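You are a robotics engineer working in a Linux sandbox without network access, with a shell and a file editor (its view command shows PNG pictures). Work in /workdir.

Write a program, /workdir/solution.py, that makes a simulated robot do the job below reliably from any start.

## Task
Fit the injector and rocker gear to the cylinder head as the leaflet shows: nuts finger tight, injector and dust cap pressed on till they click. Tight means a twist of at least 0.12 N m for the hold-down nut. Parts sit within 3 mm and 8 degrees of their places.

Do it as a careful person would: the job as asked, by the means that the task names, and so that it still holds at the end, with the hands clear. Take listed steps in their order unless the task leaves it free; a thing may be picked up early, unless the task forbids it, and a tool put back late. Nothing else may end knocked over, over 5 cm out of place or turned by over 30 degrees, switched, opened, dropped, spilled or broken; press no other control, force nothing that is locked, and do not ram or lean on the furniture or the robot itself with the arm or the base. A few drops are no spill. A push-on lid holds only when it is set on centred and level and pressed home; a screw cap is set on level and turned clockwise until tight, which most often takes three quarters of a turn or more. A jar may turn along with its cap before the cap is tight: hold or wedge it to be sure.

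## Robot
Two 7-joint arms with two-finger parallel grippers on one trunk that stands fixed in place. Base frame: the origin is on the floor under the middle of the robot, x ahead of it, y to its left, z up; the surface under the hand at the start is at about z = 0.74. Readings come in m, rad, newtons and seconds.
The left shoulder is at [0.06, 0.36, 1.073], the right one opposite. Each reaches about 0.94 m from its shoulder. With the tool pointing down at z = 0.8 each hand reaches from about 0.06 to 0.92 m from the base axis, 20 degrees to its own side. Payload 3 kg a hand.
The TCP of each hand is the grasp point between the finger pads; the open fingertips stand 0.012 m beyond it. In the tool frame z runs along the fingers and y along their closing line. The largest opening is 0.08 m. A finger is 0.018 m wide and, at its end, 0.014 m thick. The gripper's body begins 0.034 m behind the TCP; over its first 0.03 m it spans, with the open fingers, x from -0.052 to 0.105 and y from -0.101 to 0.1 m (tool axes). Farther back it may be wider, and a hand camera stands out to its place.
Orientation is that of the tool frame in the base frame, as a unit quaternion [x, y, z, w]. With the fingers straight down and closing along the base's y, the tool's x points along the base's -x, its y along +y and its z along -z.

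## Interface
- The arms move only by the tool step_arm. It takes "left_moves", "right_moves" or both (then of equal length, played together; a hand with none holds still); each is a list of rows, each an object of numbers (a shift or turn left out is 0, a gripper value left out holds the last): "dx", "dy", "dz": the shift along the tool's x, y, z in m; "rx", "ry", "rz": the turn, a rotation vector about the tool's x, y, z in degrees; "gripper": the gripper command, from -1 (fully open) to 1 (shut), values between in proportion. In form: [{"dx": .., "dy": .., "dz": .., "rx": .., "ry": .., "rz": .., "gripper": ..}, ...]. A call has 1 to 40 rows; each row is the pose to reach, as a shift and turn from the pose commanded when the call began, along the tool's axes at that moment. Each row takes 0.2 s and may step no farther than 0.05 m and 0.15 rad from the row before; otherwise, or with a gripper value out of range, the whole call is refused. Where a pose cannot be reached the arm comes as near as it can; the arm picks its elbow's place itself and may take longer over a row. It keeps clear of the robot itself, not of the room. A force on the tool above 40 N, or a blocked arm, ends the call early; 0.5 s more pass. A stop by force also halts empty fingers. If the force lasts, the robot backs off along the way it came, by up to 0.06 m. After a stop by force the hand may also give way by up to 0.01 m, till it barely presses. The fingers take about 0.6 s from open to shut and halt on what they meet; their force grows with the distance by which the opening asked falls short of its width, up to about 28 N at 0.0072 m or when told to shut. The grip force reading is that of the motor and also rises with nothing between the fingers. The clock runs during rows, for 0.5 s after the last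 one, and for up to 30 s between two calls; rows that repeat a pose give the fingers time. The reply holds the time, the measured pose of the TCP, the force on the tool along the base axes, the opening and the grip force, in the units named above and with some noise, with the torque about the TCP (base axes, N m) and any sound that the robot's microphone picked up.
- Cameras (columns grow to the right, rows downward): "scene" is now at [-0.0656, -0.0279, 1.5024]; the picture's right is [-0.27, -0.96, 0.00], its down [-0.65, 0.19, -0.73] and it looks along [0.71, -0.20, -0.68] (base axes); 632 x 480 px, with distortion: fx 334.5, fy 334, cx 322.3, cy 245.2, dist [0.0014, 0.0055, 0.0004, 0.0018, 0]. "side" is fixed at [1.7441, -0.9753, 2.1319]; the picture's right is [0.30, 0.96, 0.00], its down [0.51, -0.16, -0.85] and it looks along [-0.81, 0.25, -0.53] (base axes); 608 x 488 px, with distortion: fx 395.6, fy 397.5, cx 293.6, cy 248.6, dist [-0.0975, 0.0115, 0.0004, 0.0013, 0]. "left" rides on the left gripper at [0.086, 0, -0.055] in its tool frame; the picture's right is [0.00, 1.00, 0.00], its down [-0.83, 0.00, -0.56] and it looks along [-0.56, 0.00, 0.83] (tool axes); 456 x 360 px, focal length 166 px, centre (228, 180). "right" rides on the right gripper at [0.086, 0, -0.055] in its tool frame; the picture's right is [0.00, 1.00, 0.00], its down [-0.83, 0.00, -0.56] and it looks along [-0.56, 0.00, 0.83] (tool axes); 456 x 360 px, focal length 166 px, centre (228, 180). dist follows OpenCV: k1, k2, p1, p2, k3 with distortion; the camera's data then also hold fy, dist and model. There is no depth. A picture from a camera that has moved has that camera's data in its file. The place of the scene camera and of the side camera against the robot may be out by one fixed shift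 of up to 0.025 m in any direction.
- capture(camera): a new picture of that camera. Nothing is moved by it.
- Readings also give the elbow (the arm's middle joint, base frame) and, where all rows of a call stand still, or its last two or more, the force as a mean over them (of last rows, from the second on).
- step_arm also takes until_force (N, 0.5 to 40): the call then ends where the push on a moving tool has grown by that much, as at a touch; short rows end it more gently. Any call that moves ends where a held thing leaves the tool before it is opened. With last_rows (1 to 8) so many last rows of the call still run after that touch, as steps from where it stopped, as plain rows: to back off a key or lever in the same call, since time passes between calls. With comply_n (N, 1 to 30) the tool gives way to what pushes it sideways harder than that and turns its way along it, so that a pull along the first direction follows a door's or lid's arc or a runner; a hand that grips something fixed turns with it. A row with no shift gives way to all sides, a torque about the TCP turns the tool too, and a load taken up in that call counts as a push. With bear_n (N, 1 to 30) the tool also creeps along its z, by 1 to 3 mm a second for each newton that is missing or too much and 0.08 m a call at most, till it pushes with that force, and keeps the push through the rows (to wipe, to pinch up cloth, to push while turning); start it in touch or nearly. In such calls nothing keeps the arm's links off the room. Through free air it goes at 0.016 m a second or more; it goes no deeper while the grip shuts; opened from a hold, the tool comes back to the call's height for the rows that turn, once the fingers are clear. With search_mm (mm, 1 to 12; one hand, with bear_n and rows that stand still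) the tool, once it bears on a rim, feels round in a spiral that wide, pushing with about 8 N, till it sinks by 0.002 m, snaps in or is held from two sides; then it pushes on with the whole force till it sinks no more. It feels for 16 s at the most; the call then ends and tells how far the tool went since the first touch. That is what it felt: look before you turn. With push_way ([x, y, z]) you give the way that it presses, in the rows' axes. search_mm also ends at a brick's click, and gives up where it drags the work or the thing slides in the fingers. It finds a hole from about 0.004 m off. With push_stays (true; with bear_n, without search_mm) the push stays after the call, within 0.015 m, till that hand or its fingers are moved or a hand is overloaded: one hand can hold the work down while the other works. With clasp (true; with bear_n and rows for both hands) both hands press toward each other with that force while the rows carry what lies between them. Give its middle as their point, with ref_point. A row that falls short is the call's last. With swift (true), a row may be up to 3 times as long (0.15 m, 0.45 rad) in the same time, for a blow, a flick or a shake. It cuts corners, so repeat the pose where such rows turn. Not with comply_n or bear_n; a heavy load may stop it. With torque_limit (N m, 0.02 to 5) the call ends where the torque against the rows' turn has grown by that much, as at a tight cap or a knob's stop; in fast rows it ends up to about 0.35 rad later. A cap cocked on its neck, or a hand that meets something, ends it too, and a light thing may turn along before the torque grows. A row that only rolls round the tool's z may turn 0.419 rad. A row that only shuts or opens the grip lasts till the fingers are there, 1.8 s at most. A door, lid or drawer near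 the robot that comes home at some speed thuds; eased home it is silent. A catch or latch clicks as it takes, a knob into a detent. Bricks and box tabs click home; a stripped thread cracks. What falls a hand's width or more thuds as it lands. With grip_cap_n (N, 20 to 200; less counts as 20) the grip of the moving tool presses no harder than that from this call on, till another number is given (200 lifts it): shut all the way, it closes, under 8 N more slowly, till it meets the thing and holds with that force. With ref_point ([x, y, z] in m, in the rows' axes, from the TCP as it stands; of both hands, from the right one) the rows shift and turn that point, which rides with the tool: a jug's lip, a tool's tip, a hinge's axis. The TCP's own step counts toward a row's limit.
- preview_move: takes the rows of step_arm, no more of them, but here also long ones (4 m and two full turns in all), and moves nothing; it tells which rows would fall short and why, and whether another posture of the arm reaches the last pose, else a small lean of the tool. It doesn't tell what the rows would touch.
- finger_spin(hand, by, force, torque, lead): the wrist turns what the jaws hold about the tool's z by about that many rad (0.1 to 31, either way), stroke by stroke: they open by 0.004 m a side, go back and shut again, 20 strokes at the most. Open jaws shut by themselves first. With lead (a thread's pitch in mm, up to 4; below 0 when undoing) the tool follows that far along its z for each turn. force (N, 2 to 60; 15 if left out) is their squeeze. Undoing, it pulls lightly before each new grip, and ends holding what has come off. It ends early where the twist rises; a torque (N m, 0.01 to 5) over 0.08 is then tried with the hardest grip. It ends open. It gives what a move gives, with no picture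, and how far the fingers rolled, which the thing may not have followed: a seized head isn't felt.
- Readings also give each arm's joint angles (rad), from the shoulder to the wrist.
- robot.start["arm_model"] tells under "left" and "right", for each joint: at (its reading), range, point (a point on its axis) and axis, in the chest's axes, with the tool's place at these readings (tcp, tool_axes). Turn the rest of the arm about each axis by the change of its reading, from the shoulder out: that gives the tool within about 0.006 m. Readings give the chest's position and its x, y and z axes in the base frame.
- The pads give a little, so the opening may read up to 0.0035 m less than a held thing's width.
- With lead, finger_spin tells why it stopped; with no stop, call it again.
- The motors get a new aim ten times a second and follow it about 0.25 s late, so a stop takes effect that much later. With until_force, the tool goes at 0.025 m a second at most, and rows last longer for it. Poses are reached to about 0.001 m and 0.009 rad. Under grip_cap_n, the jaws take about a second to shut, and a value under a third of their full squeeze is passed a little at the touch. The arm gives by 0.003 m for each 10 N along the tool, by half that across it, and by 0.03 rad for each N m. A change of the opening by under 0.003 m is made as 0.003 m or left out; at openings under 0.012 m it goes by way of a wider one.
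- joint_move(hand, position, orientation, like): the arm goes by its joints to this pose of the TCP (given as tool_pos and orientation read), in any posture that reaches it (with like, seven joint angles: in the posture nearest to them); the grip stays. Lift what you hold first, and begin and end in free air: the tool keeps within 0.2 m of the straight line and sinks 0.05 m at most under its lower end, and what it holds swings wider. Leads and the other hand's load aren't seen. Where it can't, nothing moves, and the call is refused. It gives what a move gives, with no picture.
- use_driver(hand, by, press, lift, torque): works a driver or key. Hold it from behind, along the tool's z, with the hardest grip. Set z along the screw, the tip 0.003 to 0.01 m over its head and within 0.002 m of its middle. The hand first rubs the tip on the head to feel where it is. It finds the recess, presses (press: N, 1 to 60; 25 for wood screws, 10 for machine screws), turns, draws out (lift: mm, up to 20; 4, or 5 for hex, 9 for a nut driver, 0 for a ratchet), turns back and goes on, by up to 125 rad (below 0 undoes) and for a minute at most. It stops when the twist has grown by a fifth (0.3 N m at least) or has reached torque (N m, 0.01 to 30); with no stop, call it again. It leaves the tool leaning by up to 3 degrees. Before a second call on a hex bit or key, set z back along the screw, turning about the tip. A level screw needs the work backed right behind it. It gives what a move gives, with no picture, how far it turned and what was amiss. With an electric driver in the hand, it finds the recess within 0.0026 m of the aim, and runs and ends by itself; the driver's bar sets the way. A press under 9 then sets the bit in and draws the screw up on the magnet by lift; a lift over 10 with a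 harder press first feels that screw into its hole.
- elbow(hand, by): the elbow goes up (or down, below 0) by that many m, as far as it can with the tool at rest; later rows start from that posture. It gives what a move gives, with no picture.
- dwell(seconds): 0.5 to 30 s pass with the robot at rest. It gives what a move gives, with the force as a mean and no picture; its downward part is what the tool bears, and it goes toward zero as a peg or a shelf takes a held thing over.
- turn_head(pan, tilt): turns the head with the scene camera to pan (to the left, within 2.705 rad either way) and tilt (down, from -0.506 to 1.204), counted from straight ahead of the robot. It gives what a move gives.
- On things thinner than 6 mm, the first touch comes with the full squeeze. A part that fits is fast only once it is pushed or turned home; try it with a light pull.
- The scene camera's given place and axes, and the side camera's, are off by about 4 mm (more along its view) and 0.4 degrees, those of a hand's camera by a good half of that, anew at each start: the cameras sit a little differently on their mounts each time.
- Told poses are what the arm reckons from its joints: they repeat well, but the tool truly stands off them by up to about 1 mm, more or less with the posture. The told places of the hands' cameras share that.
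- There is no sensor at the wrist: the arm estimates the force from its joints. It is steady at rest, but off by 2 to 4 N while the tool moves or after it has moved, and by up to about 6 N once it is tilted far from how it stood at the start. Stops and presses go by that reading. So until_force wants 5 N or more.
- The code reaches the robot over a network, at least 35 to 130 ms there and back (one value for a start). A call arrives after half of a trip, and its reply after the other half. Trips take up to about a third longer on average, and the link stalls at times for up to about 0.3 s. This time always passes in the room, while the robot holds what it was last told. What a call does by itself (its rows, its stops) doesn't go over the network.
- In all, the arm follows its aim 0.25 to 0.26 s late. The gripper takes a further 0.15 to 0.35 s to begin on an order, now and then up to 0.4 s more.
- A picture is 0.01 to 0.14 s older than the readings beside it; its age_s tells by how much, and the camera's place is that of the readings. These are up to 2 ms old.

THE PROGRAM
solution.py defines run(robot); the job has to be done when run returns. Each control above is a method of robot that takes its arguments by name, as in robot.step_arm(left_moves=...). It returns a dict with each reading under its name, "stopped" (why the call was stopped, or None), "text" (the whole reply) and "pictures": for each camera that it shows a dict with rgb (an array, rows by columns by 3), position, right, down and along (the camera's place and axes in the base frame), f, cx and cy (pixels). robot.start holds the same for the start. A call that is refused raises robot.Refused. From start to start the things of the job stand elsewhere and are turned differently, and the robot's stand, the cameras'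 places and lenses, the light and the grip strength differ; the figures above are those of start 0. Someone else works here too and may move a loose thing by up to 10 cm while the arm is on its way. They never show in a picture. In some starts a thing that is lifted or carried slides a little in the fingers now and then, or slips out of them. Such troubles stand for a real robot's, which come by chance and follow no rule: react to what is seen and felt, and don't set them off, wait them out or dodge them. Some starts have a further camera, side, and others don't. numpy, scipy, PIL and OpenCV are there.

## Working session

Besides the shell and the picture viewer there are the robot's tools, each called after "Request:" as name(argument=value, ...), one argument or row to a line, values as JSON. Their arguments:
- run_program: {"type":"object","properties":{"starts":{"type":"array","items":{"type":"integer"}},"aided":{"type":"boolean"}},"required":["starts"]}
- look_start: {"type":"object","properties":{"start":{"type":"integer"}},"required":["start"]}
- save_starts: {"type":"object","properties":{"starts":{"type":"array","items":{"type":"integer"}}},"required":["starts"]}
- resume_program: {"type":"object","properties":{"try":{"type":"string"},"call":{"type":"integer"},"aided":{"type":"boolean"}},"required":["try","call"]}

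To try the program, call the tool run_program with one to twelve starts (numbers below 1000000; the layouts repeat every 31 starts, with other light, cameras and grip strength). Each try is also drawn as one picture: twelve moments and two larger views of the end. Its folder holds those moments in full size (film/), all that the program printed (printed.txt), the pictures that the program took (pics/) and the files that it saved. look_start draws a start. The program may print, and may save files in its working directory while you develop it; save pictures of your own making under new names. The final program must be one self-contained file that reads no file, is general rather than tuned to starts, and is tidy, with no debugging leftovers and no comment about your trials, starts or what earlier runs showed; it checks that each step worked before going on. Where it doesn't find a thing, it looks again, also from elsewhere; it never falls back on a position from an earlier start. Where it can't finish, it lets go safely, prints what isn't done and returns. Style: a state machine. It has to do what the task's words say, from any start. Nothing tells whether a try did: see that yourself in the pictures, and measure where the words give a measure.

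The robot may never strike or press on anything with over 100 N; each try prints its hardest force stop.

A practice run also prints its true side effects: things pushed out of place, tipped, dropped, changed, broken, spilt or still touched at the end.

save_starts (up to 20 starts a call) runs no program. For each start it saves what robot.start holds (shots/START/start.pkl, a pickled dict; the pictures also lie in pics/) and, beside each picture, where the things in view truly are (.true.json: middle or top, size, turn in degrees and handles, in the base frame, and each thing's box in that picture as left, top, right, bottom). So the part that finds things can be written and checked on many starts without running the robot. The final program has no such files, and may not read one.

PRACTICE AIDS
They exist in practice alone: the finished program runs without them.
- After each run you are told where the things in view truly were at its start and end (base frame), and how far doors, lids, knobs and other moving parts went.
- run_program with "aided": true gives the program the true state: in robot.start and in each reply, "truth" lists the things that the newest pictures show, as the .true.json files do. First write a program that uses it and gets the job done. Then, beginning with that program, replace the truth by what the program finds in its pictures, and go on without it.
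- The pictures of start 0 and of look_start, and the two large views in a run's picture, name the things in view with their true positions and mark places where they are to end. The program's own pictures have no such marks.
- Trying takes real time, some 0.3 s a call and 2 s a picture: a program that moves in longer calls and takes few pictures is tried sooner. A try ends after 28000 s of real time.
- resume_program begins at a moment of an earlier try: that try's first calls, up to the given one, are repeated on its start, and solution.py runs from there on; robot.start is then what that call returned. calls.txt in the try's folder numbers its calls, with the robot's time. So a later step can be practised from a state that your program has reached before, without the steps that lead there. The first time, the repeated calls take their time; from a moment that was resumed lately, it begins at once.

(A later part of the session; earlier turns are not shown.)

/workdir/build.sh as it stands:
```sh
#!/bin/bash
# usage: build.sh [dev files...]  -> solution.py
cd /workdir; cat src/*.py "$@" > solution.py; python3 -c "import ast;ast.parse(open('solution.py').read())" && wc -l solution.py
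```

Request:
run_program(
  starts=[501,502,503,504,505,506,507,508,509,510,511,512],
)

```text
start 501: the program ran to its end; ended at 1470 s after 619 calls; force stops 0; side effects: none; picture: runs/042_start501/film.png
truly, at the start (base frame, m): injector clamp middle [0.684, 0.423, 0.746], turned -157.0 degrees; valve bridge middle [0.457, -0.025, 0.747], turned 153.0 degrees; long rocker arm middle [0.747, -0.458, 0.754], turned 120.0 degrees; valve bridge middle [0.455, -0.33, 0.747], turned -57.0 degrees; short rocker arm middle [0.782, -0.132, 0.755], turned -91.0 degrees; rocker pedestal middle [0.852, -0.335, 0.761], turned 43.0 degrees; new injector middle [0.69, 0.295, 0.831], turned -90.0 degrees; dust cap middle [0.674, 0.249, 0.755], turned 144.0 degrees; hold-down nut middle [0.445, 0.084, 0.747], turned 118.0 degrees; hold-down nut middle [0.501, 0.046, 0.747], turned -67.0 degrees; hold-down nut middle [0.678, 0.122, 0.747], turned 45.0 degrees; head kit board middle [0.645, -0.275, 0.749], turned -90.0 degrees; head kit board middle [0.64, 0.24, 0.788], turned -90.0 degrees
truly, at the end (base frame, m): injector clamp middle [0.609, -0.01, 0.888], turned -91.0 degrees; valve bridge middle [0.652, -0.044, 0.9], turned -90.0 degrees; long rocker arm middle [0.689, 0.025, 0.915], turned -91.0 degrees; valve bridge middle [0.627, 0.024, 0.9], turned -91.0 degrees; short rocker arm middle [0.701, -0.044, 0.915], turned -91.0 degrees; rocker pedestal middle [0.716, -0.01, 0.883], turned 90.0 degrees; new injector middle [0.64, -0.01, 0.859], turned -120.0 degrees; dust cap middle [0.64, -0.01, 0.934], turned 142.0 degrees; hold-down nut middle [0.574, -0.01, 0.9], turned 74.0 degrees; hold-down nut middle [0.716, 0.024, 0.93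], turned -103.0 degrees; hold-down nut middle [0.716, -0.044, 0.93], turned 10.0 degrees

start 502: the program ran to its end; ended at 2067 s after 941 calls; force stops 0; side effects: none; picture: runs/042_start502/film.png
truly, at the start (base frame, m): injector clamp middle [0.597, 0.089, 0.754], turned 3.0 degrees; valve bridge middle [0.883, -0.473, 0.747], turned -19.0 degrees; long rocker arm middle [0.684, -0.366, 0.762], turned -2.0 degrees; valve bridge middle [0.598, -0.541, 0.747], turned 88.0 degrees; short rocker arm middle [0.483, -0.273, 0.755], turned -67.0 degrees; rocker pedestal middle [0.507, -0.376, 0.761], turned 131.0 degrees; new injector middle [0.69, 0.195, 0.831], turned -90.0 degrees; dust cap middle [0.843, -0.076, 0.748], turned 164.0 degrees; hold-down nut middle [0.5, 0.173, 0.747], turned -73.0 degrees; hold-down nut middle [0.793, -0.076, 0.747], turned -1.0 degrees; hold-down nut middle [0.647, 0.047, 0.754], turned 28.0 degrees; head kit board middle [0.64, 0.14, 0.788], turned -90.0 degrees
truly, at the end (base frame, m): injector clamp middle [0.609, -0.109, 0.888], turned -90.0 degrees; valve bridge middle [0.628, -0.076, 0.9], turned -91.0 degrees; long rocker arm middle [0.69, -0.076, 0.915], turned -90.0 degrees; valve bridge middle [0.652, -0.143, 0.9], turned -90.0 degrees; short rocker arm middle [0.702, -0.144, 0.915], turned -90.0 degrees; rocker pedestal middle [0.716, -0.11, 0.883], turned 89.0 degrees; new injector middle [0.64, -0.11, 0.859], turned -121.0 degrees; dust cap middle [0.64, -0.11, 0.934], turned 20.0 degrees; hold-down nut middle [0.574, -0.11, 0.9], turned -106.0 degrees; hold-down nut middle [0.716, -0.144, 0.93], turned -165.0 degrees; hold-down nut middle [0.716, -0.076, 0.93], turned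 17.0 degrees
Setback: the right arm did not get there (stopped in row 4 (right hand): the held thing left the tool; the commanded pose is now the measured one).
Setback: the right arm did not get there (stopped in row 3 (right hand): the held thing left the tool; the commanded pose is now the measured one).
Setback: the fingers have too little room at the nut.

start 503: the program ran to its end; ended at 1625 s after 675 calls; force stops 0; side effects: none; picture: runs/042_start503/film.png
truly, at the start (base frame, m): injector clamp middle [0.594, 0.046, 0.754], turned -56.0 degrees; valve bridge middle [0.636, -0.288, 0.755], turned 172.0 degrees; long rocker arm middle [0.429, -0.351, 0.754], turned -173.0 degrees; valve bridge middle [0.893, -0.403, 0.747], turned 154.0 degrees; short rocker arm middle [0.46, -0.122, 0.755], turned -49.0 degrees; rocker pedestal middle [0.816, -0.168, 0.761], turned 61.0 degrees; new injector middle [0.7, 0.179, 0.831], turned -94.0 degrees; dust cap middle [0.705, 0.275, 0.748], turned 132.0 degrees; hold-down nut middle [0.432, 0.231, 0.747], turned 16.0 degrees; hold-down nut middle [0.491, -0.015, 0.747], turned 13.0 degrees; hold-down nut middle [0.729, 0.123, 0.754], turned 34.0 degrees; head kit board middle [0.646, 0.127, 0.788], turned -94.0 degrees; leaflet middle [0.904, 0.255, 0.873], turned -101.0 degrees; head kit board middle [0.645, -0.375, 0.749], turned -90.0 degrees
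truly, at the end (base frame, m): injector clamp middle [0.61, -0.11, 0.888], turned -90.0 degrees; valve bridge middle [0.628, -0.076, 0.9], turned -90.0 degrees; long rocker arm middle [0.689, -0.077, 0.915], turned -87.0 degrees; valve bridge middle [0.652, -0.144, 0.9], turned 90.0 degrees; short rocker arm middle [0.702, -0.143, 0.915], turned -90.0 degrees; rocker pedestal middle [0.716, -0.109, 0.883], turned -89.0 degrees; new injector middle [0.64, -0.11, 0.859], turned -120.0 degrees; dust cap middle [0.64, -0.11, 0.934], turned 87.0 degrees; hold-down nut middle [0.574, -0.11, 0.9], turned 14.0 degrees; hold-down nut middle [0.716, -0.076, 0.93], turned 70.0 degrees; hold-down nut middle [0.716, -0.144, 0.93], turned -113.0 degrees
Setback: the right arm did not get there (stopped in row 4 (right hand): the held thing left the tool; the commanded pose is now the measured one).
Setback: the right arm did not get there (stopped in row 3 (right hand): the held thing left the tool; the commanded pose is now the measured one).
Setback: the pedestal is not in the fingers.

start 504: the program ran to its end; ended at 1216 s after 513 calls; force stops 0; side effects: none; picture: runs/042_start504/film.png
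truly, at the start (base frame, m): injector clamp middle [0.524, 0.3, 0.751], turned 72.0 degrees; valve bridge middle [0.663, -0.181, 0.755], turned -16.0 degrees; long rocker arm middle [0.48, 0.067, 0.754], turned -156.0 degrees; valve bridge middle [0.788, -0.228, 0.747], turned 35.0 degrees; short rocker arm middle [0.497, -0.278, 0.763], turned 92.0 degrees; rocker pedestal middle [0.49, -0.134, 0.768], turned 153.0 degrees; new injector middle [0.69, 0.345, 0.831], turned -90.0 degrees; dust cap middle [0.591, 0.451, 0.748], turned 35.0 degrees; hold-down nut middle [0.668, 0.435, 0.747], turned -1.0 degrees; hold-down nut middle [0.5, 0.407, 0.747], turned 139.0 degrees; hold-down nut middle [0.408, 0.108, 0.747], turned -43.0 degrees; head kit board middle [0.578, -0.261, 0.749], turned -105.0 degrees; head kit board middle [0.64, 0.29, 0.788], turned -90.0 degrees
truly, at the end (base frame, m): injector clamp middle [0.61, 0.04, 0.888], turned -90.0 degrees; valve bridge middle [0.628, 0.074, 0.9], turned 90.0 degrees; long rocker arm middle [0.69, 0.075, 0.915], turned -90.0 degrees; valve bridge middle [0.652, 0.006, 0.9], turned -90.0 degrees; short rocker arm middle [0.702, 0.006, 0.915], turned -90.0 degrees; rocker pedestal middle [0.716, 0.04, 0.883], turned 90.0 degrees; new injector middle [0.64, 0.04, 0.859], turned -120.0 degrees; dust cap middle [0.64, 0.04, 0.934], turned -11.0 degrees; hold-down nut middle [0.716, 0.074, 0.93], turned -50.0 degrees; hold-down nut middle [0.716, 0.006, 0.93], turned 136.0 degrees; hold-down nut middle [0.574, 0.04, 0.9], turned -44.0 degrees

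start 505: the program ran to its end; ended at 1385 s after 577 calls; force stops 0; side effects: none; picture: runs/042_start505/film.png
truly, at the start (base frame, m): injector clamp middle [0.677, 0.092, 0.754], turned 58.0 degrees; valve bridge middle [0.47, -0.22, 0.747], turned -151.0 degrees; long rocker arm middle [0.648, -0.541, 0.754], turned 87.0 degrees; valve bridge middle [0.81, -0.215, 0.747], turned 145.0 degrees; short rocker arm middle [0.727, -0.414, 0.763], turned 6.0 degrees; rocker pedestal middle [0.479, -0.373, 0.761], turned -77.0 degrees; new injector middle [0.69, 0.195, 0.831], turned -90.0 degrees; dust cap middle [0.71, 0.295, 0.748], turned -137.0 degrees; hold-down nut middle [0.773, 0.145, 0.747], turned -126.0 degrees; hold-down nut middle [0.711, 0.25, 0.75], turned -9.0 degrees; hold-down nut middle [0.387, 0.0, 0.747], turned 92.0 degrees; head kit board middle [0.64, 0.14, 0.788], turned -90.0 degrees; head kit board middle [0.645, -0.375, 0.749], turned -90.0 degrees
truly, at the end (base frame, m): injector clamp middle [0.609, -0.11, 0.888], turned -90.0 degrees; valve bridge middle [0.628, -0.076, 0.9], turned -90.0 degrees; long rocker arm middle [0.69, -0.076, 0.915], turned -90.0 degrees; valve bridge middle [0.651, -0.144, 0.9], turned -90.0 degrees; short rocker arm middle [0.701, -0.144, 0.915], turned -90.0 degrees; rocker pedestal middle [0.716, -0.11, 0.883], turned -90.0 degrees; new injector middle [0.64, -0.11, 0.859], turned -120.0 degrees; dust cap middle [0.64, -0.11, 0.934], turned -162.0 degrees; hold-down nut middle [0.716, -0.076, 0.93], turned 132.0 degrees; hold-down nut middle [0.716, -0.144, 0.93], turned -46.0 degrees; hold-down nut middle [0.574, -0.11, 0.9], turned 15.0 degrees

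start 506: the program ran to its end; ended at 1798 s after 758 calls; force stops 0; side effects: none; picture: runs/042_start506/film.png
truly, at the start (base frame, m): injector clamp middle [0.765, 0.218, 0.751], turned 77.0 degrees; valve bridge middle [0.525, -0.176, 0.753], turned 85.0 degrees; long rocker arm middle [0.758, -0.126, 0.755], turned -93.0 degrees; valve bridge middle [0.666, -0.205, 0.755], turned 78.0 degrees; short rocker arm middle [0.862, -0.3, 0.755], turned 59.0 degrees; rocker pedestal middle [0.376, -0.246, 0.761], turned 136.0 degrees; new injector middle [0.69, 0.295, 0.831], turned -90.0 degrees; dust cap middle [0.639, 0.141, 0.755], turned -45.0 degrees; hold-down nut middle [0.654, 0.257, 0.754], turned -78.0 degrees; hold-down nut middle [0.493, 0.164, 0.747], turned 52.0 degrees; hold-down nut middle [0.604, 0.236, 0.754], turned -175.0 degrees; head kit board middle [0.64, 0.24, 0.788], turned -90.0 degrees; head kit board middle [0.64, -0.27, 0.749], turned -89.0 degrees
truly, at the end (base frame, m): injector clamp middle [0.609, -0.01, 0.888], turned -90.0 degrees; valve bridge middle [0.628, 0.024, 0.9], turned 89.0 degrees; long rocker arm middle [0.69, 0.024, 0.915], turned -90.0 degrees; valve bridge middle [0.652, -0.043, 0.9], turned -90.0 degrees; short rocker arm middle [0.702, -0.045, 0.915], turned -90.0 degrees; rocker pedestal middle [0.716, -0.009, 0.883], turned 90.0 degrees; new injector middle [0.64, -0.01, 0.859], turned -121.0 degrees; dust cap middle [0.64, -0.01, 0.934], turned -39.0 degrees; hold-down nut middle [0.716, -0.044, 0.93], turned -110.0 degrees; hold-down nut middle [0.716, 0.024, 0.93], turned 76.0 degrees; hold-down nut middle [0.574, -0.01, 0.9], turned 73.0 degrees
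Setback: the nut does not lie as it did.

start 507: the program ran to its end; ended at 1423 s after 563 calls; force stops 0; side effects: none; picture: runs/042_start507/film.png
truly, at the start (base frame, m): injector clamp middle [0.769, 0.405, 0.746], turned -19.0 degrees; valve bridge middle [0.607, -0.318, 0.755], turned -59.0 degrees; long rocker arm middle [0.835, -0.147, 0.759], turned 66.0 degrees; valve bridge middle [0.457, -0.129, 0.747], turned 45.0 degrees; short rocker arm middle [0.723, -0.4, 0.755], turned 89.0 degrees; rocker pedestal middle [0.508, -0.229, 0.761], turned -90.0 degrees; new injector middle [0.666, 0.356, 0.831], turned -89.0 degrees; dust cap middle [0.433, 0.295, 0.748], turned -130.0 degrees; hold-down nut middle [0.789, 0.228, 0.747], turned 29.0 degrees; hold-down nut middle [0.46, 0.096, 0.747], turned 16.0 degrees; hold-down nut middle [0.654, 0.207, 0.754], turned -114.0 degrees; head kit board middle [0.697, -0.228, 0.749], turned -98.0 degrees; head kit board middle [0.618, 0.3, 0.788], turned -89.0 degrees
truly, at the end (base frame, m): injector clamp middle [0.609, 0.04, 0.888], turned -90.0 degrees; valve bridge middle [0.628, 0.074, 0.9], turned -91.0 degrees; long rocker arm middle [0.69, 0.074, 0.915], turned -87.0 degrees; valve bridge middle [0.651, 0.006, 0.9], turned -90.0 degrees; short rocker arm middle [0.702, 0.007, 0.915], turned -90.0 degrees; rocker pedestal middle [0.717, 0.04, 0.883], turned -90.0 degrees; new injector middle [0.64, 0.04, 0.859], turned -120.0 degrees; dust cap middle [0.64, 0.04, 0.934], turned -119.0 degrees; hold-down nut middle [0.716, 0.006, 0.93], turned -48.0 degrees; hold-down nut middle [0.716, 0.074, 0.93], turned -45.0 degrees; hold-down nut middle [0.574, 0.04, 0.9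], turned -104.0 degrees
Setback: the left arm did not get there (it fell short).
Setback: the left arm did not get there (it fell short).

start 508: the program ran to its end; ended at 1425 s after 620 calls; force stops 0; side effects: none; picture: runs/042_start508/film.png
truly, at the start (base frame, m): injector clamp middle [0.594, 0.202, 0.746], turned -8.0 degrees; valve bridge middle [0.65, -0.383, 0.754], turned 95.0 degrees; long rocker arm middle [0.858, -0.342, 0.76], turned 49.0 degrees; valve bridge middle [0.805, -0.464, 0.755], turned -108.0 degrees; short rocker arm middle [0.553, -0.417, 0.755], turned -167.0 degrees; rocker pedestal middle [0.696, -0.491, 0.769], turned 82.0 degrees; new injector middle [0.69, 0.079, 0.831], turned -94.0 degrees; dust cap middle [0.458, -0.103, 0.748], turned -102.0 degrees; hold-down nut middle [0.593, -0.06, 0.754], turned 27.0 degrees; hold-down nut middle [0.486, -0.173, 0.747], turned -19.0 degrees; hold-down nut middle [0.739, 0.126, 0.751], turned -49.0 degrees
truly, at the end (base frame, m): injector clamp middle [0.609, -0.21, 0.888], turned -90.0 degrees; valve bridge middle [0.653, -0.244, 0.9], turned 90.0 degrees; long rocker arm middle [0.689, -0.176, 0.915], turned -89.0 degrees; valve bridge middle [0.628, -0.176, 0.9], turned -90.0 degrees; short rocker arm middle [0.702, -0.244, 0.915], turned -90.0 degrees; rocker pedestal middle [0.716, -0.209, 0.883], turned 90.0 degrees; new injector middle [0.64, -0.21, 0.859], turned -105.0 degrees; dust cap middle [0.64, -0.21, 0.934], turned -150.0 degrees; hold-down nut middle [0.716, -0.176, 0.93], turned 130.0 degrees; hold-down nut middle [0.574, -0.21, 0.9], turned 10.0 degrees; hold-down nut middle [0.716, -0.244, 0.93], turned -46.0 degrees
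Setback: the bridge does not lie as it did.

start 509: the program ran to its end; ended at 1541 s after 564 calls; force stops 2, the hardest at 40 N; side effects: none; picture: runs/042_start509/film.png
truly, at the start (base frame, m): injector clamp middle [0.473, 0.179, 0.746], turned 108.0 degrees; valve bridge middle [0.586, -0.572, 0.755], turned -81.0 degrees; long rocker arm middle [0.665, -0.366, 0.762], turned -79.0 degrees; valve bridge middle [0.637, -0.673, 0.747], turned 32.0 degrees; short rocker arm middle [0.821, -0.452, 0.755], turned 169.0 degrees; rocker pedestal middle [0.52, -0.451, 0.769], turned 118.0 degrees; new injector middle [0.687, 0.085, 0.831], turned -90.0 degrees; dust cap middle [0.784, -0.07, 0.748], turned -104.0 degrees; hold-down nut middle [0.499, -0.083, 0.747], turned -179.0 degrees; hold-down nut middle [0.507, -0.163, 0.747], turned -124.0 degrees; hold-down nut middle [0.776, 0.033, 0.747], turned 140.0 degrees; head kit board middle [0.626, -0.472, 0.749], turned -89.0 degrees; head kit board middle [0.637, 0.03, 0.788], turned -90.0 degrees
truly, at the end (base frame, m): injector clamp middle [0.609, -0.21, 0.888], turned -91.0 degrees; valve bridge middle [0.652, -0.244, 0.9], turned -90.0 degrees; long rocker arm middle [0.69, -0.177, 0.915], turned -90.0 degrees; valve bridge middle [0.628, -0.176, 0.9], turned 89.0 degrees; short rocker arm middle [0.702, -0.245, 0.915], turned -90.0 degrees; rocker pedestal middle [0.716, -0.209, 0.883], turned 89.0 degrees; new injector middle [0.64, -0.21, 0.859], turned -105.0 degrees; dust cap middle [0.64, -0.21, 0.934], turned -62.0 degrees; hold-down nut middle [0.574, -0.21, 0.9], turned 133.0 degrees; hold-down nut middle [0.716, -0.244, 0.93], turned 134.0 degrees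; hold-down nut middle [0.716, -0.176, 0.93], turned 78.0 degrees
Setback: the long rocker is not in the fingers.

start 510: the program ran to its end; ended at 1676 s after 723 calls; force stops 0; side effects: none; picture: runs/042_start510/film.png
truly, at the start (base frame, m): injector clamp middle [0.397, -0.146, 0.746], turned 144.0 degrees; valve bridge middle [0.421, -0.541, 0.747], turned 177.0 degrees; long rocker arm middle [0.84, -0.434, 0.754], turned 55.0 degrees; valve bridge middle [0.886, -0.574, 0.747], turned -11.0 degrees; short rocker arm middle [0.478, -0.335, 0.755], turned 166.0 degrees; rocker pedestal middle [0.551, -0.715, 0.767], turned 41.0 degrees; new injector middle [0.697, -0.004, 0.831], turned -89.0 degrees; dust cap middle [0.686, -0.173, 0.749], turned 2.0 degrees; hold-down nut middle [0.516, -0.105, 0.747], turned -112.0 degrees; hold-down nut middle [0.485, -0.436, 0.747], turned 89.0 degrees; head kit board middle [0.648, -0.06, 0.788], turned -89.0 degrees
truly, at the end (base frame, m): injector clamp middle [0.609, -0.31, 0.888], turned -90.0 degrees; valve bridge middle [0.628, -0.276, 0.9], turned 89.0 degrees; long rocker arm middle [0.69, -0.276, 0.915], turned -90.0 degrees; valve bridge middle [0.653, -0.344, 0.9], turned 90.0 degrees; short rocker arm middle [0.702, -0.343, 0.915], turned -90.0 degrees; rocker pedestal middle [0.716, -0.31, 0.883], turned 90.0 degrees; new injector middle [0.64, -0.31, 0.859], turned -120.0 degrees; dust cap middle [0.64, -0.31, 0.934], turned -24.0 degrees; hold-down nut middle [0.716, -0.344, 0.93], turned 127.0 degrees; hold-down nut middle [0.716, -0.276, 0.93], turned -169.0 degrees; hold-down nut middle [0.574, -0.31, 0.9], turned 74.0 degrees
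Setback: the right arm did not get there (stopped in row 3 (right hand): the held thing left the tool; the commanded pose is now the measured one).
Setback: the nut does not lie as it did.

start 511: the program ran to its end; ended at 1549 s after 645 calls; force stops 0; side effects: none; picture: runs/042_start511/film.png
truly, at the start (base frame, m): injector clamp middle [0.77, 0.173, 0.754], turned 74.0 degrees; valve bridge middle [0.604, -0.508, 0.747], turned 45.0 degrees; long rocker arm middle [0.708, -0.229, 0.762], turned -109.0 degrees; valve bridge middle [0.718, -0.336, 0.755], turned 29.0 degrees; short rocker arm middle [0.546, -0.234, 0.755], turned 166.0 degrees; rocker pedestal middle [0.91, -0.328, 0.761], turned 145.0 degrees; new injector middle [0.811, 0.236, 0.831], turned -99.0 degrees; dust cap middle [0.557, 0.151, 0.748], turned -165.0 degrees; hold-down nut middle [0.728, 0.104, 0.754], turned -109.0 degrees; hold-down nut middle [0.562, -0.081, 0.747], turned -145.0 degrees; hold-down nut middle [0.554, 0.211, 0.747], turned 62.0 degrees; head kit board middle [0.667, -0.318, 0.749], turned -88.0 degrees
truly, at the end (base frame, m): injector clamp middle [0.659, -0.06, 0.888], turned -90.0 degrees; valve bridge middle [0.703, -0.093, 0.9], turned 90.0 degrees; long rocker arm middle [0.739, -0.027, 0.915], turned -87.0 degrees; valve bridge middle [0.679, -0.026, 0.9], turned -91.0 degrees; short rocker arm middle [0.752, -0.094, 0.915], turned -89.0 degrees; rocker pedestal middle [0.766, -0.061, 0.883], turned -89.0 degrees; new injector middle [0.69, -0.06, 0.859], turned -120.0 degrees; dust cap middle [0.69, -0.06, 0.934], turned -178.0 degrees; hold-down nut middle [0.624, -0.06, 0.9], turned -111.0 degrees; hold-down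 nut middle [0.766, -0.094, 0.93], turned -109.0 degrees; hold-down nut middle [0.766, -0.026, 0.93], turned 11.0 degrees
Setback: the right arm did not get there (stopped in row 3 (right hand): the held thing left the tool; the commanded pose is now the measured one).
Setback: the left arm did not get there (stopped in row 5 (left hand): the held thing left the tool; the commanded pose is now the measured one).

start 512: the program ran to its end; ended at 1273 s after 522 calls; force stops 0; side effects: none; picture: runs/042_start512/film.png
truly, at the start (base frame, m): injector clamp middle [0.691, 0.198, 0.754], turned -149.0 degrees; valve bridge middle [0.652, -0.372, 0.755], turned -43.0 degrees; long rocker arm middle [0.589, -0.197, 0.762], turned -148.0 degrees; valve bridge middle [0.803, -0.442, 0.747], turned -40.0 degrees; short rocker arm middle [0.888, -0.244, 0.755], turned -153.0 degrees; rocker pedestal middle [0.385, -0.197, 0.761], turned -39.0 degrees; new injector middle [0.705, 0.312, 0.831], turned -83.0 degrees; dust cap middle [0.477, 0.063, 0.748], turned 70.0 degrees; hold-down nut middle [0.418, 0.138, 0.747], turned 115.0 degrees; hold-down nut middle [0.583, 0.314, 0.754], turned 19.0 degrees; hold-down nut middle [0.491, 0.157, 0.747], turned -83.0 degrees; head kit board middle [0.603, -0.265, 0.749], turned -90.0 degrees; head kit board middle [0.662, 0.252, 0.788], turned -83.0 degrees
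truly, at the end (base frame, m): injector clamp middle [0.609, -0.009, 0.888], turned -91.0 degrees; valve bridge middle [0.627, 0.024, 0.9], turned -91.0 degrees; long rocker arm middle [0.69, 0.024, 0.915], turned -90.0 degrees; valve bridge middle [0.652, -0.044, 0.9], turned -90.0 degrees; short rocker arm middle [0.701, -0.044, 0.915], turned -90.0 degrees; rocker pedestal middle [0.716, -0.009, 0.883], turned -91.0 degrees; new injector middle [0.64, -0.01, 0.859], turned -105.0 degrees; dust cap middle [0.64, -0.01, 0.934], turned 41.0 degrees; hold-down nut middle [0.716, 0.024, 0.93], turned 134.0 degrees; hold-down nut middle [0.716, -0.044, 0.93], turned 72.0 degrees; hold-down nut middle [0.574, -0.01, 0.9], turned -47.0 degrees
Setback: the left arm did not get there (stopped in row 3 (left hand): the held thing left the tool; the commanded pose is now the measured one).
```

```bash
cd /workdir; ls runs/042_start509; head -3 runs/042_start509/calls.txt | cut -c1-250; echo; grep -n -i -E "limit|40 N|force on" runs/042_start509/calls.txt | cut -c1-330 | head; echo; grep -c -i "snap\|click" runs/042_*/calls.txt; grep -h "finger_spin" runs/042_start509/calls.txt | cut -c1-260 | tail -4; cat runs/042_start509/printed.txt; grep -l "Not done" runs/042_*/printed.txt
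```

```text
calls.txt
film
film.png
pics
printed.txt
solution.py
1 2.5 s step_arm
2 4.7 s step_arm
3 5.8 s dwell


runs/042_start501/calls.txt:0
runs/042_start502/calls.txt:0
runs/042_start503/calls.txt:0
runs/042_start504/calls.txt:0
runs/042_start505/calls.txt:0
runs/042_start506/calls.txt:0
runs/042_start507/calls.txt:0
runs/042_start508/calls.txt:0
runs/042_start509/calls.txt:0
runs/042_start510/calls.txt:0
runs/042_start511/calls.txt:0
runs/042_start512/calls.txt:0
517 1330.1 s finger_spin
519 1395.6 s finger_spin
522 1468.7 s finger_spin
526 1494.2 s finger_spin
Setback: the long rocker is not in the fingers.
```

View /workdir/runs/042_start509/film.png

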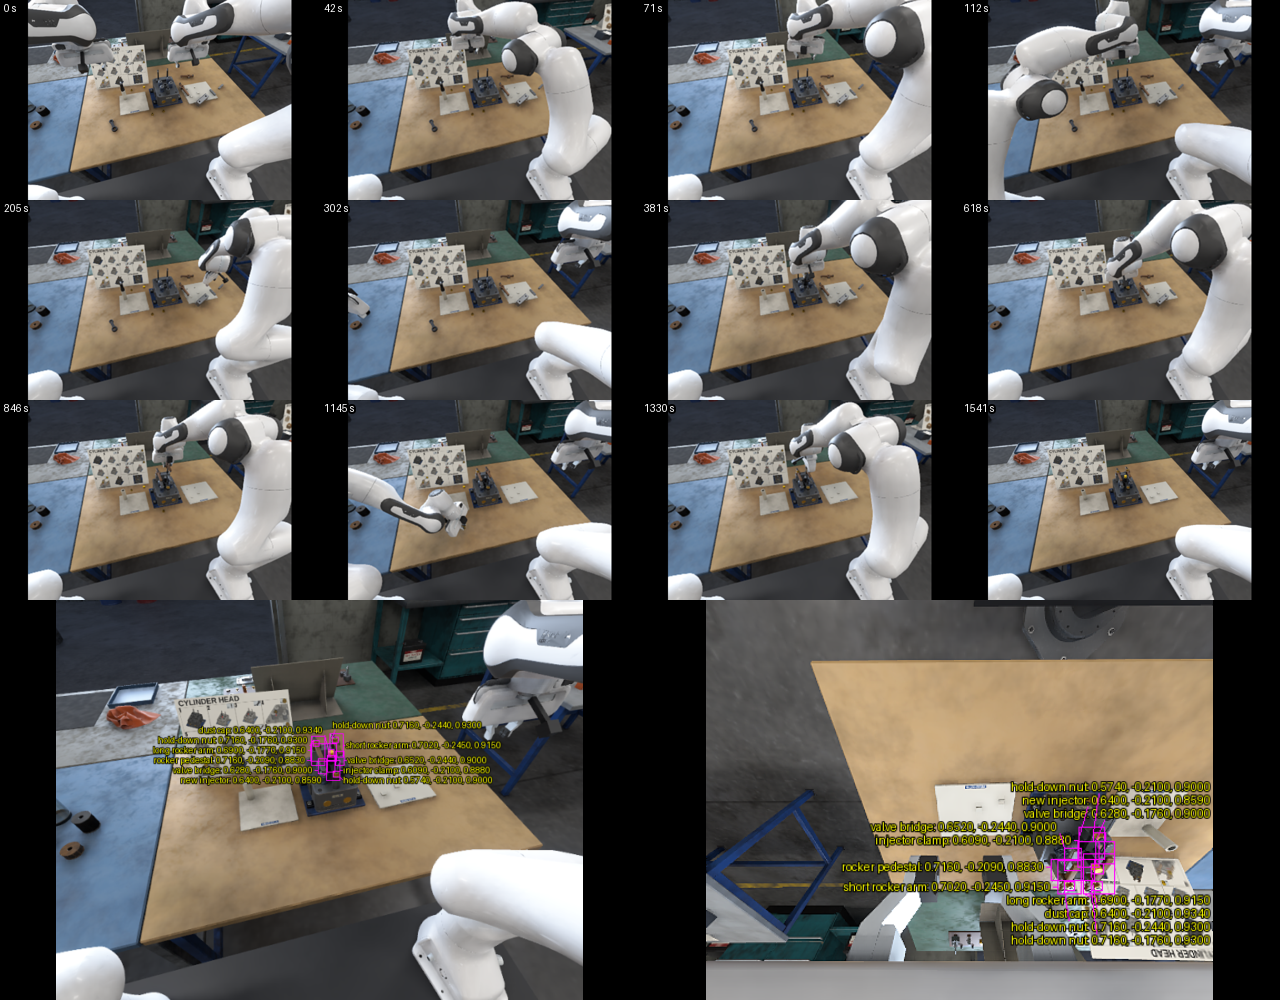

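```bash
cd /workdir; cp solution.py /tmp/final_solution.py; cmp solution.py runs/042_start509/solution.py && echo identical; ./build.sh dev/wrap.py
```

```text
identical
2312 solution.py
```

Request:
resume_program(
  try="042_start509",
  call=1,
)

```text
start 509: the program ran to its end; ended at 1446 s after 575 calls; force stops 0; side effects: none; picture: runs/043_start509/film.png
truly, at the start (base frame, m): injector clamp middle [0.473, 0.179, 0.746], turned 108.0 degrees; valve bridge middle [0.586, -0.572, 0.755], turned -81.0 degrees; long rocker arm middle [0.665, -0.366, 0.762], turned -79.0 degrees; valve bridge middle [0.637, -0.673, 0.747], turned 32.0 degrees; short rocker arm middle [0.821, -0.452, 0.755], turned 169.0 degrees; rocker pedestal middle [0.52, -0.451, 0.769], turned 118.0 degrees; new injector middle [0.687, 0.085, 0.831], turned -90.0 degrees; dust cap middle [0.784, -0.07, 0.748], turned -104.0 degrees; hold-down nut middle [0.499, -0.083, 0.747], turned -179.0 degrees; hold-down nut middle [0.507, -0.163, 0.747], turned -124.0 degrees; hold-down nut middle [0.776, 0.033, 0.747], turned 140.0 degrees; head kit board middle [0.626, -0.472, 0.749], turned -89.0 degrees; head kit board middle [0.637, 0.03, 0.788], turned -90.0 degrees
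truly, at the end (base frame, m): injector clamp middle [0.609, -0.211, 0.888], turned -90.0 degrees; valve bridge middle [0.652, -0.243, 0.9], turned -90.0 degrees; long rocker arm middle [0.69, -0.176, 0.915], turned -90.0 degrees; valve bridge middle [0.628, -0.176, 0.9], turned 89.0 degrees; short rocker arm middle [0.702, -0.244, 0.915], turned -89.0 degrees; rocker pedestal middle [0.716, -0.21, 0.883], turned 90.0 degrees; new injector middle [0.64, -0.21, 0.859], turned -105.0 degrees; dust cap middle [0.64, -0.21, 0.934], turned -64.0 degrees; hold-down nut middle [0.574, -0.21, 0.9], turned 131.0 degrees; hold-down nut middle [0.716, -0.244, 0.93], turned 77.0 degrees; hold-down nut middle [0.716, -0.176, 0.93], turned 73.0 degrees
Setback: the long rocker is not in the fingers.
Setback: the fingers have too little room at the nut.
```

```bash
cd /workdir; cp /tmp/final_solution.py solution.py; d=$(ls -dt runs/* | head -1); echo $d; grep -n -i -B4 -A2 "passed its limit\|40 N" $d/log.txt | head -40 | cut -c1-240
```

```text
runs/043_start509
```

```bash
cd /workdir; cmp solution.py runs/042_start512/solution.py && echo "solution.py is the file of the last batch"; cat runs/042_*/printed.txt | sed 's/stopped in row [0-9]* ([a-z]* hand)//; s/the [a-z]* arm/the arm/' | cut -c1-80 | sort | uniq -c; grep -l "left the tool" runs/042_*/printed.txt | wc -l
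```

```text
solution.py is the file of the last batch
      8 Setback: the arm did not get there (: the held thing left the tool; the commande
      2 Setback: the arm did not get there (it fell short).
      1 Setback: the bridge does not lie as it did.
      1 Setback: the fingers have too little room at the nut.
      1 Setback: the long rocker is not in the fingers.
      2 Setback: the nut does not lie as it did.
      1 Setback: the pedestal is not in the fingers.
5
```

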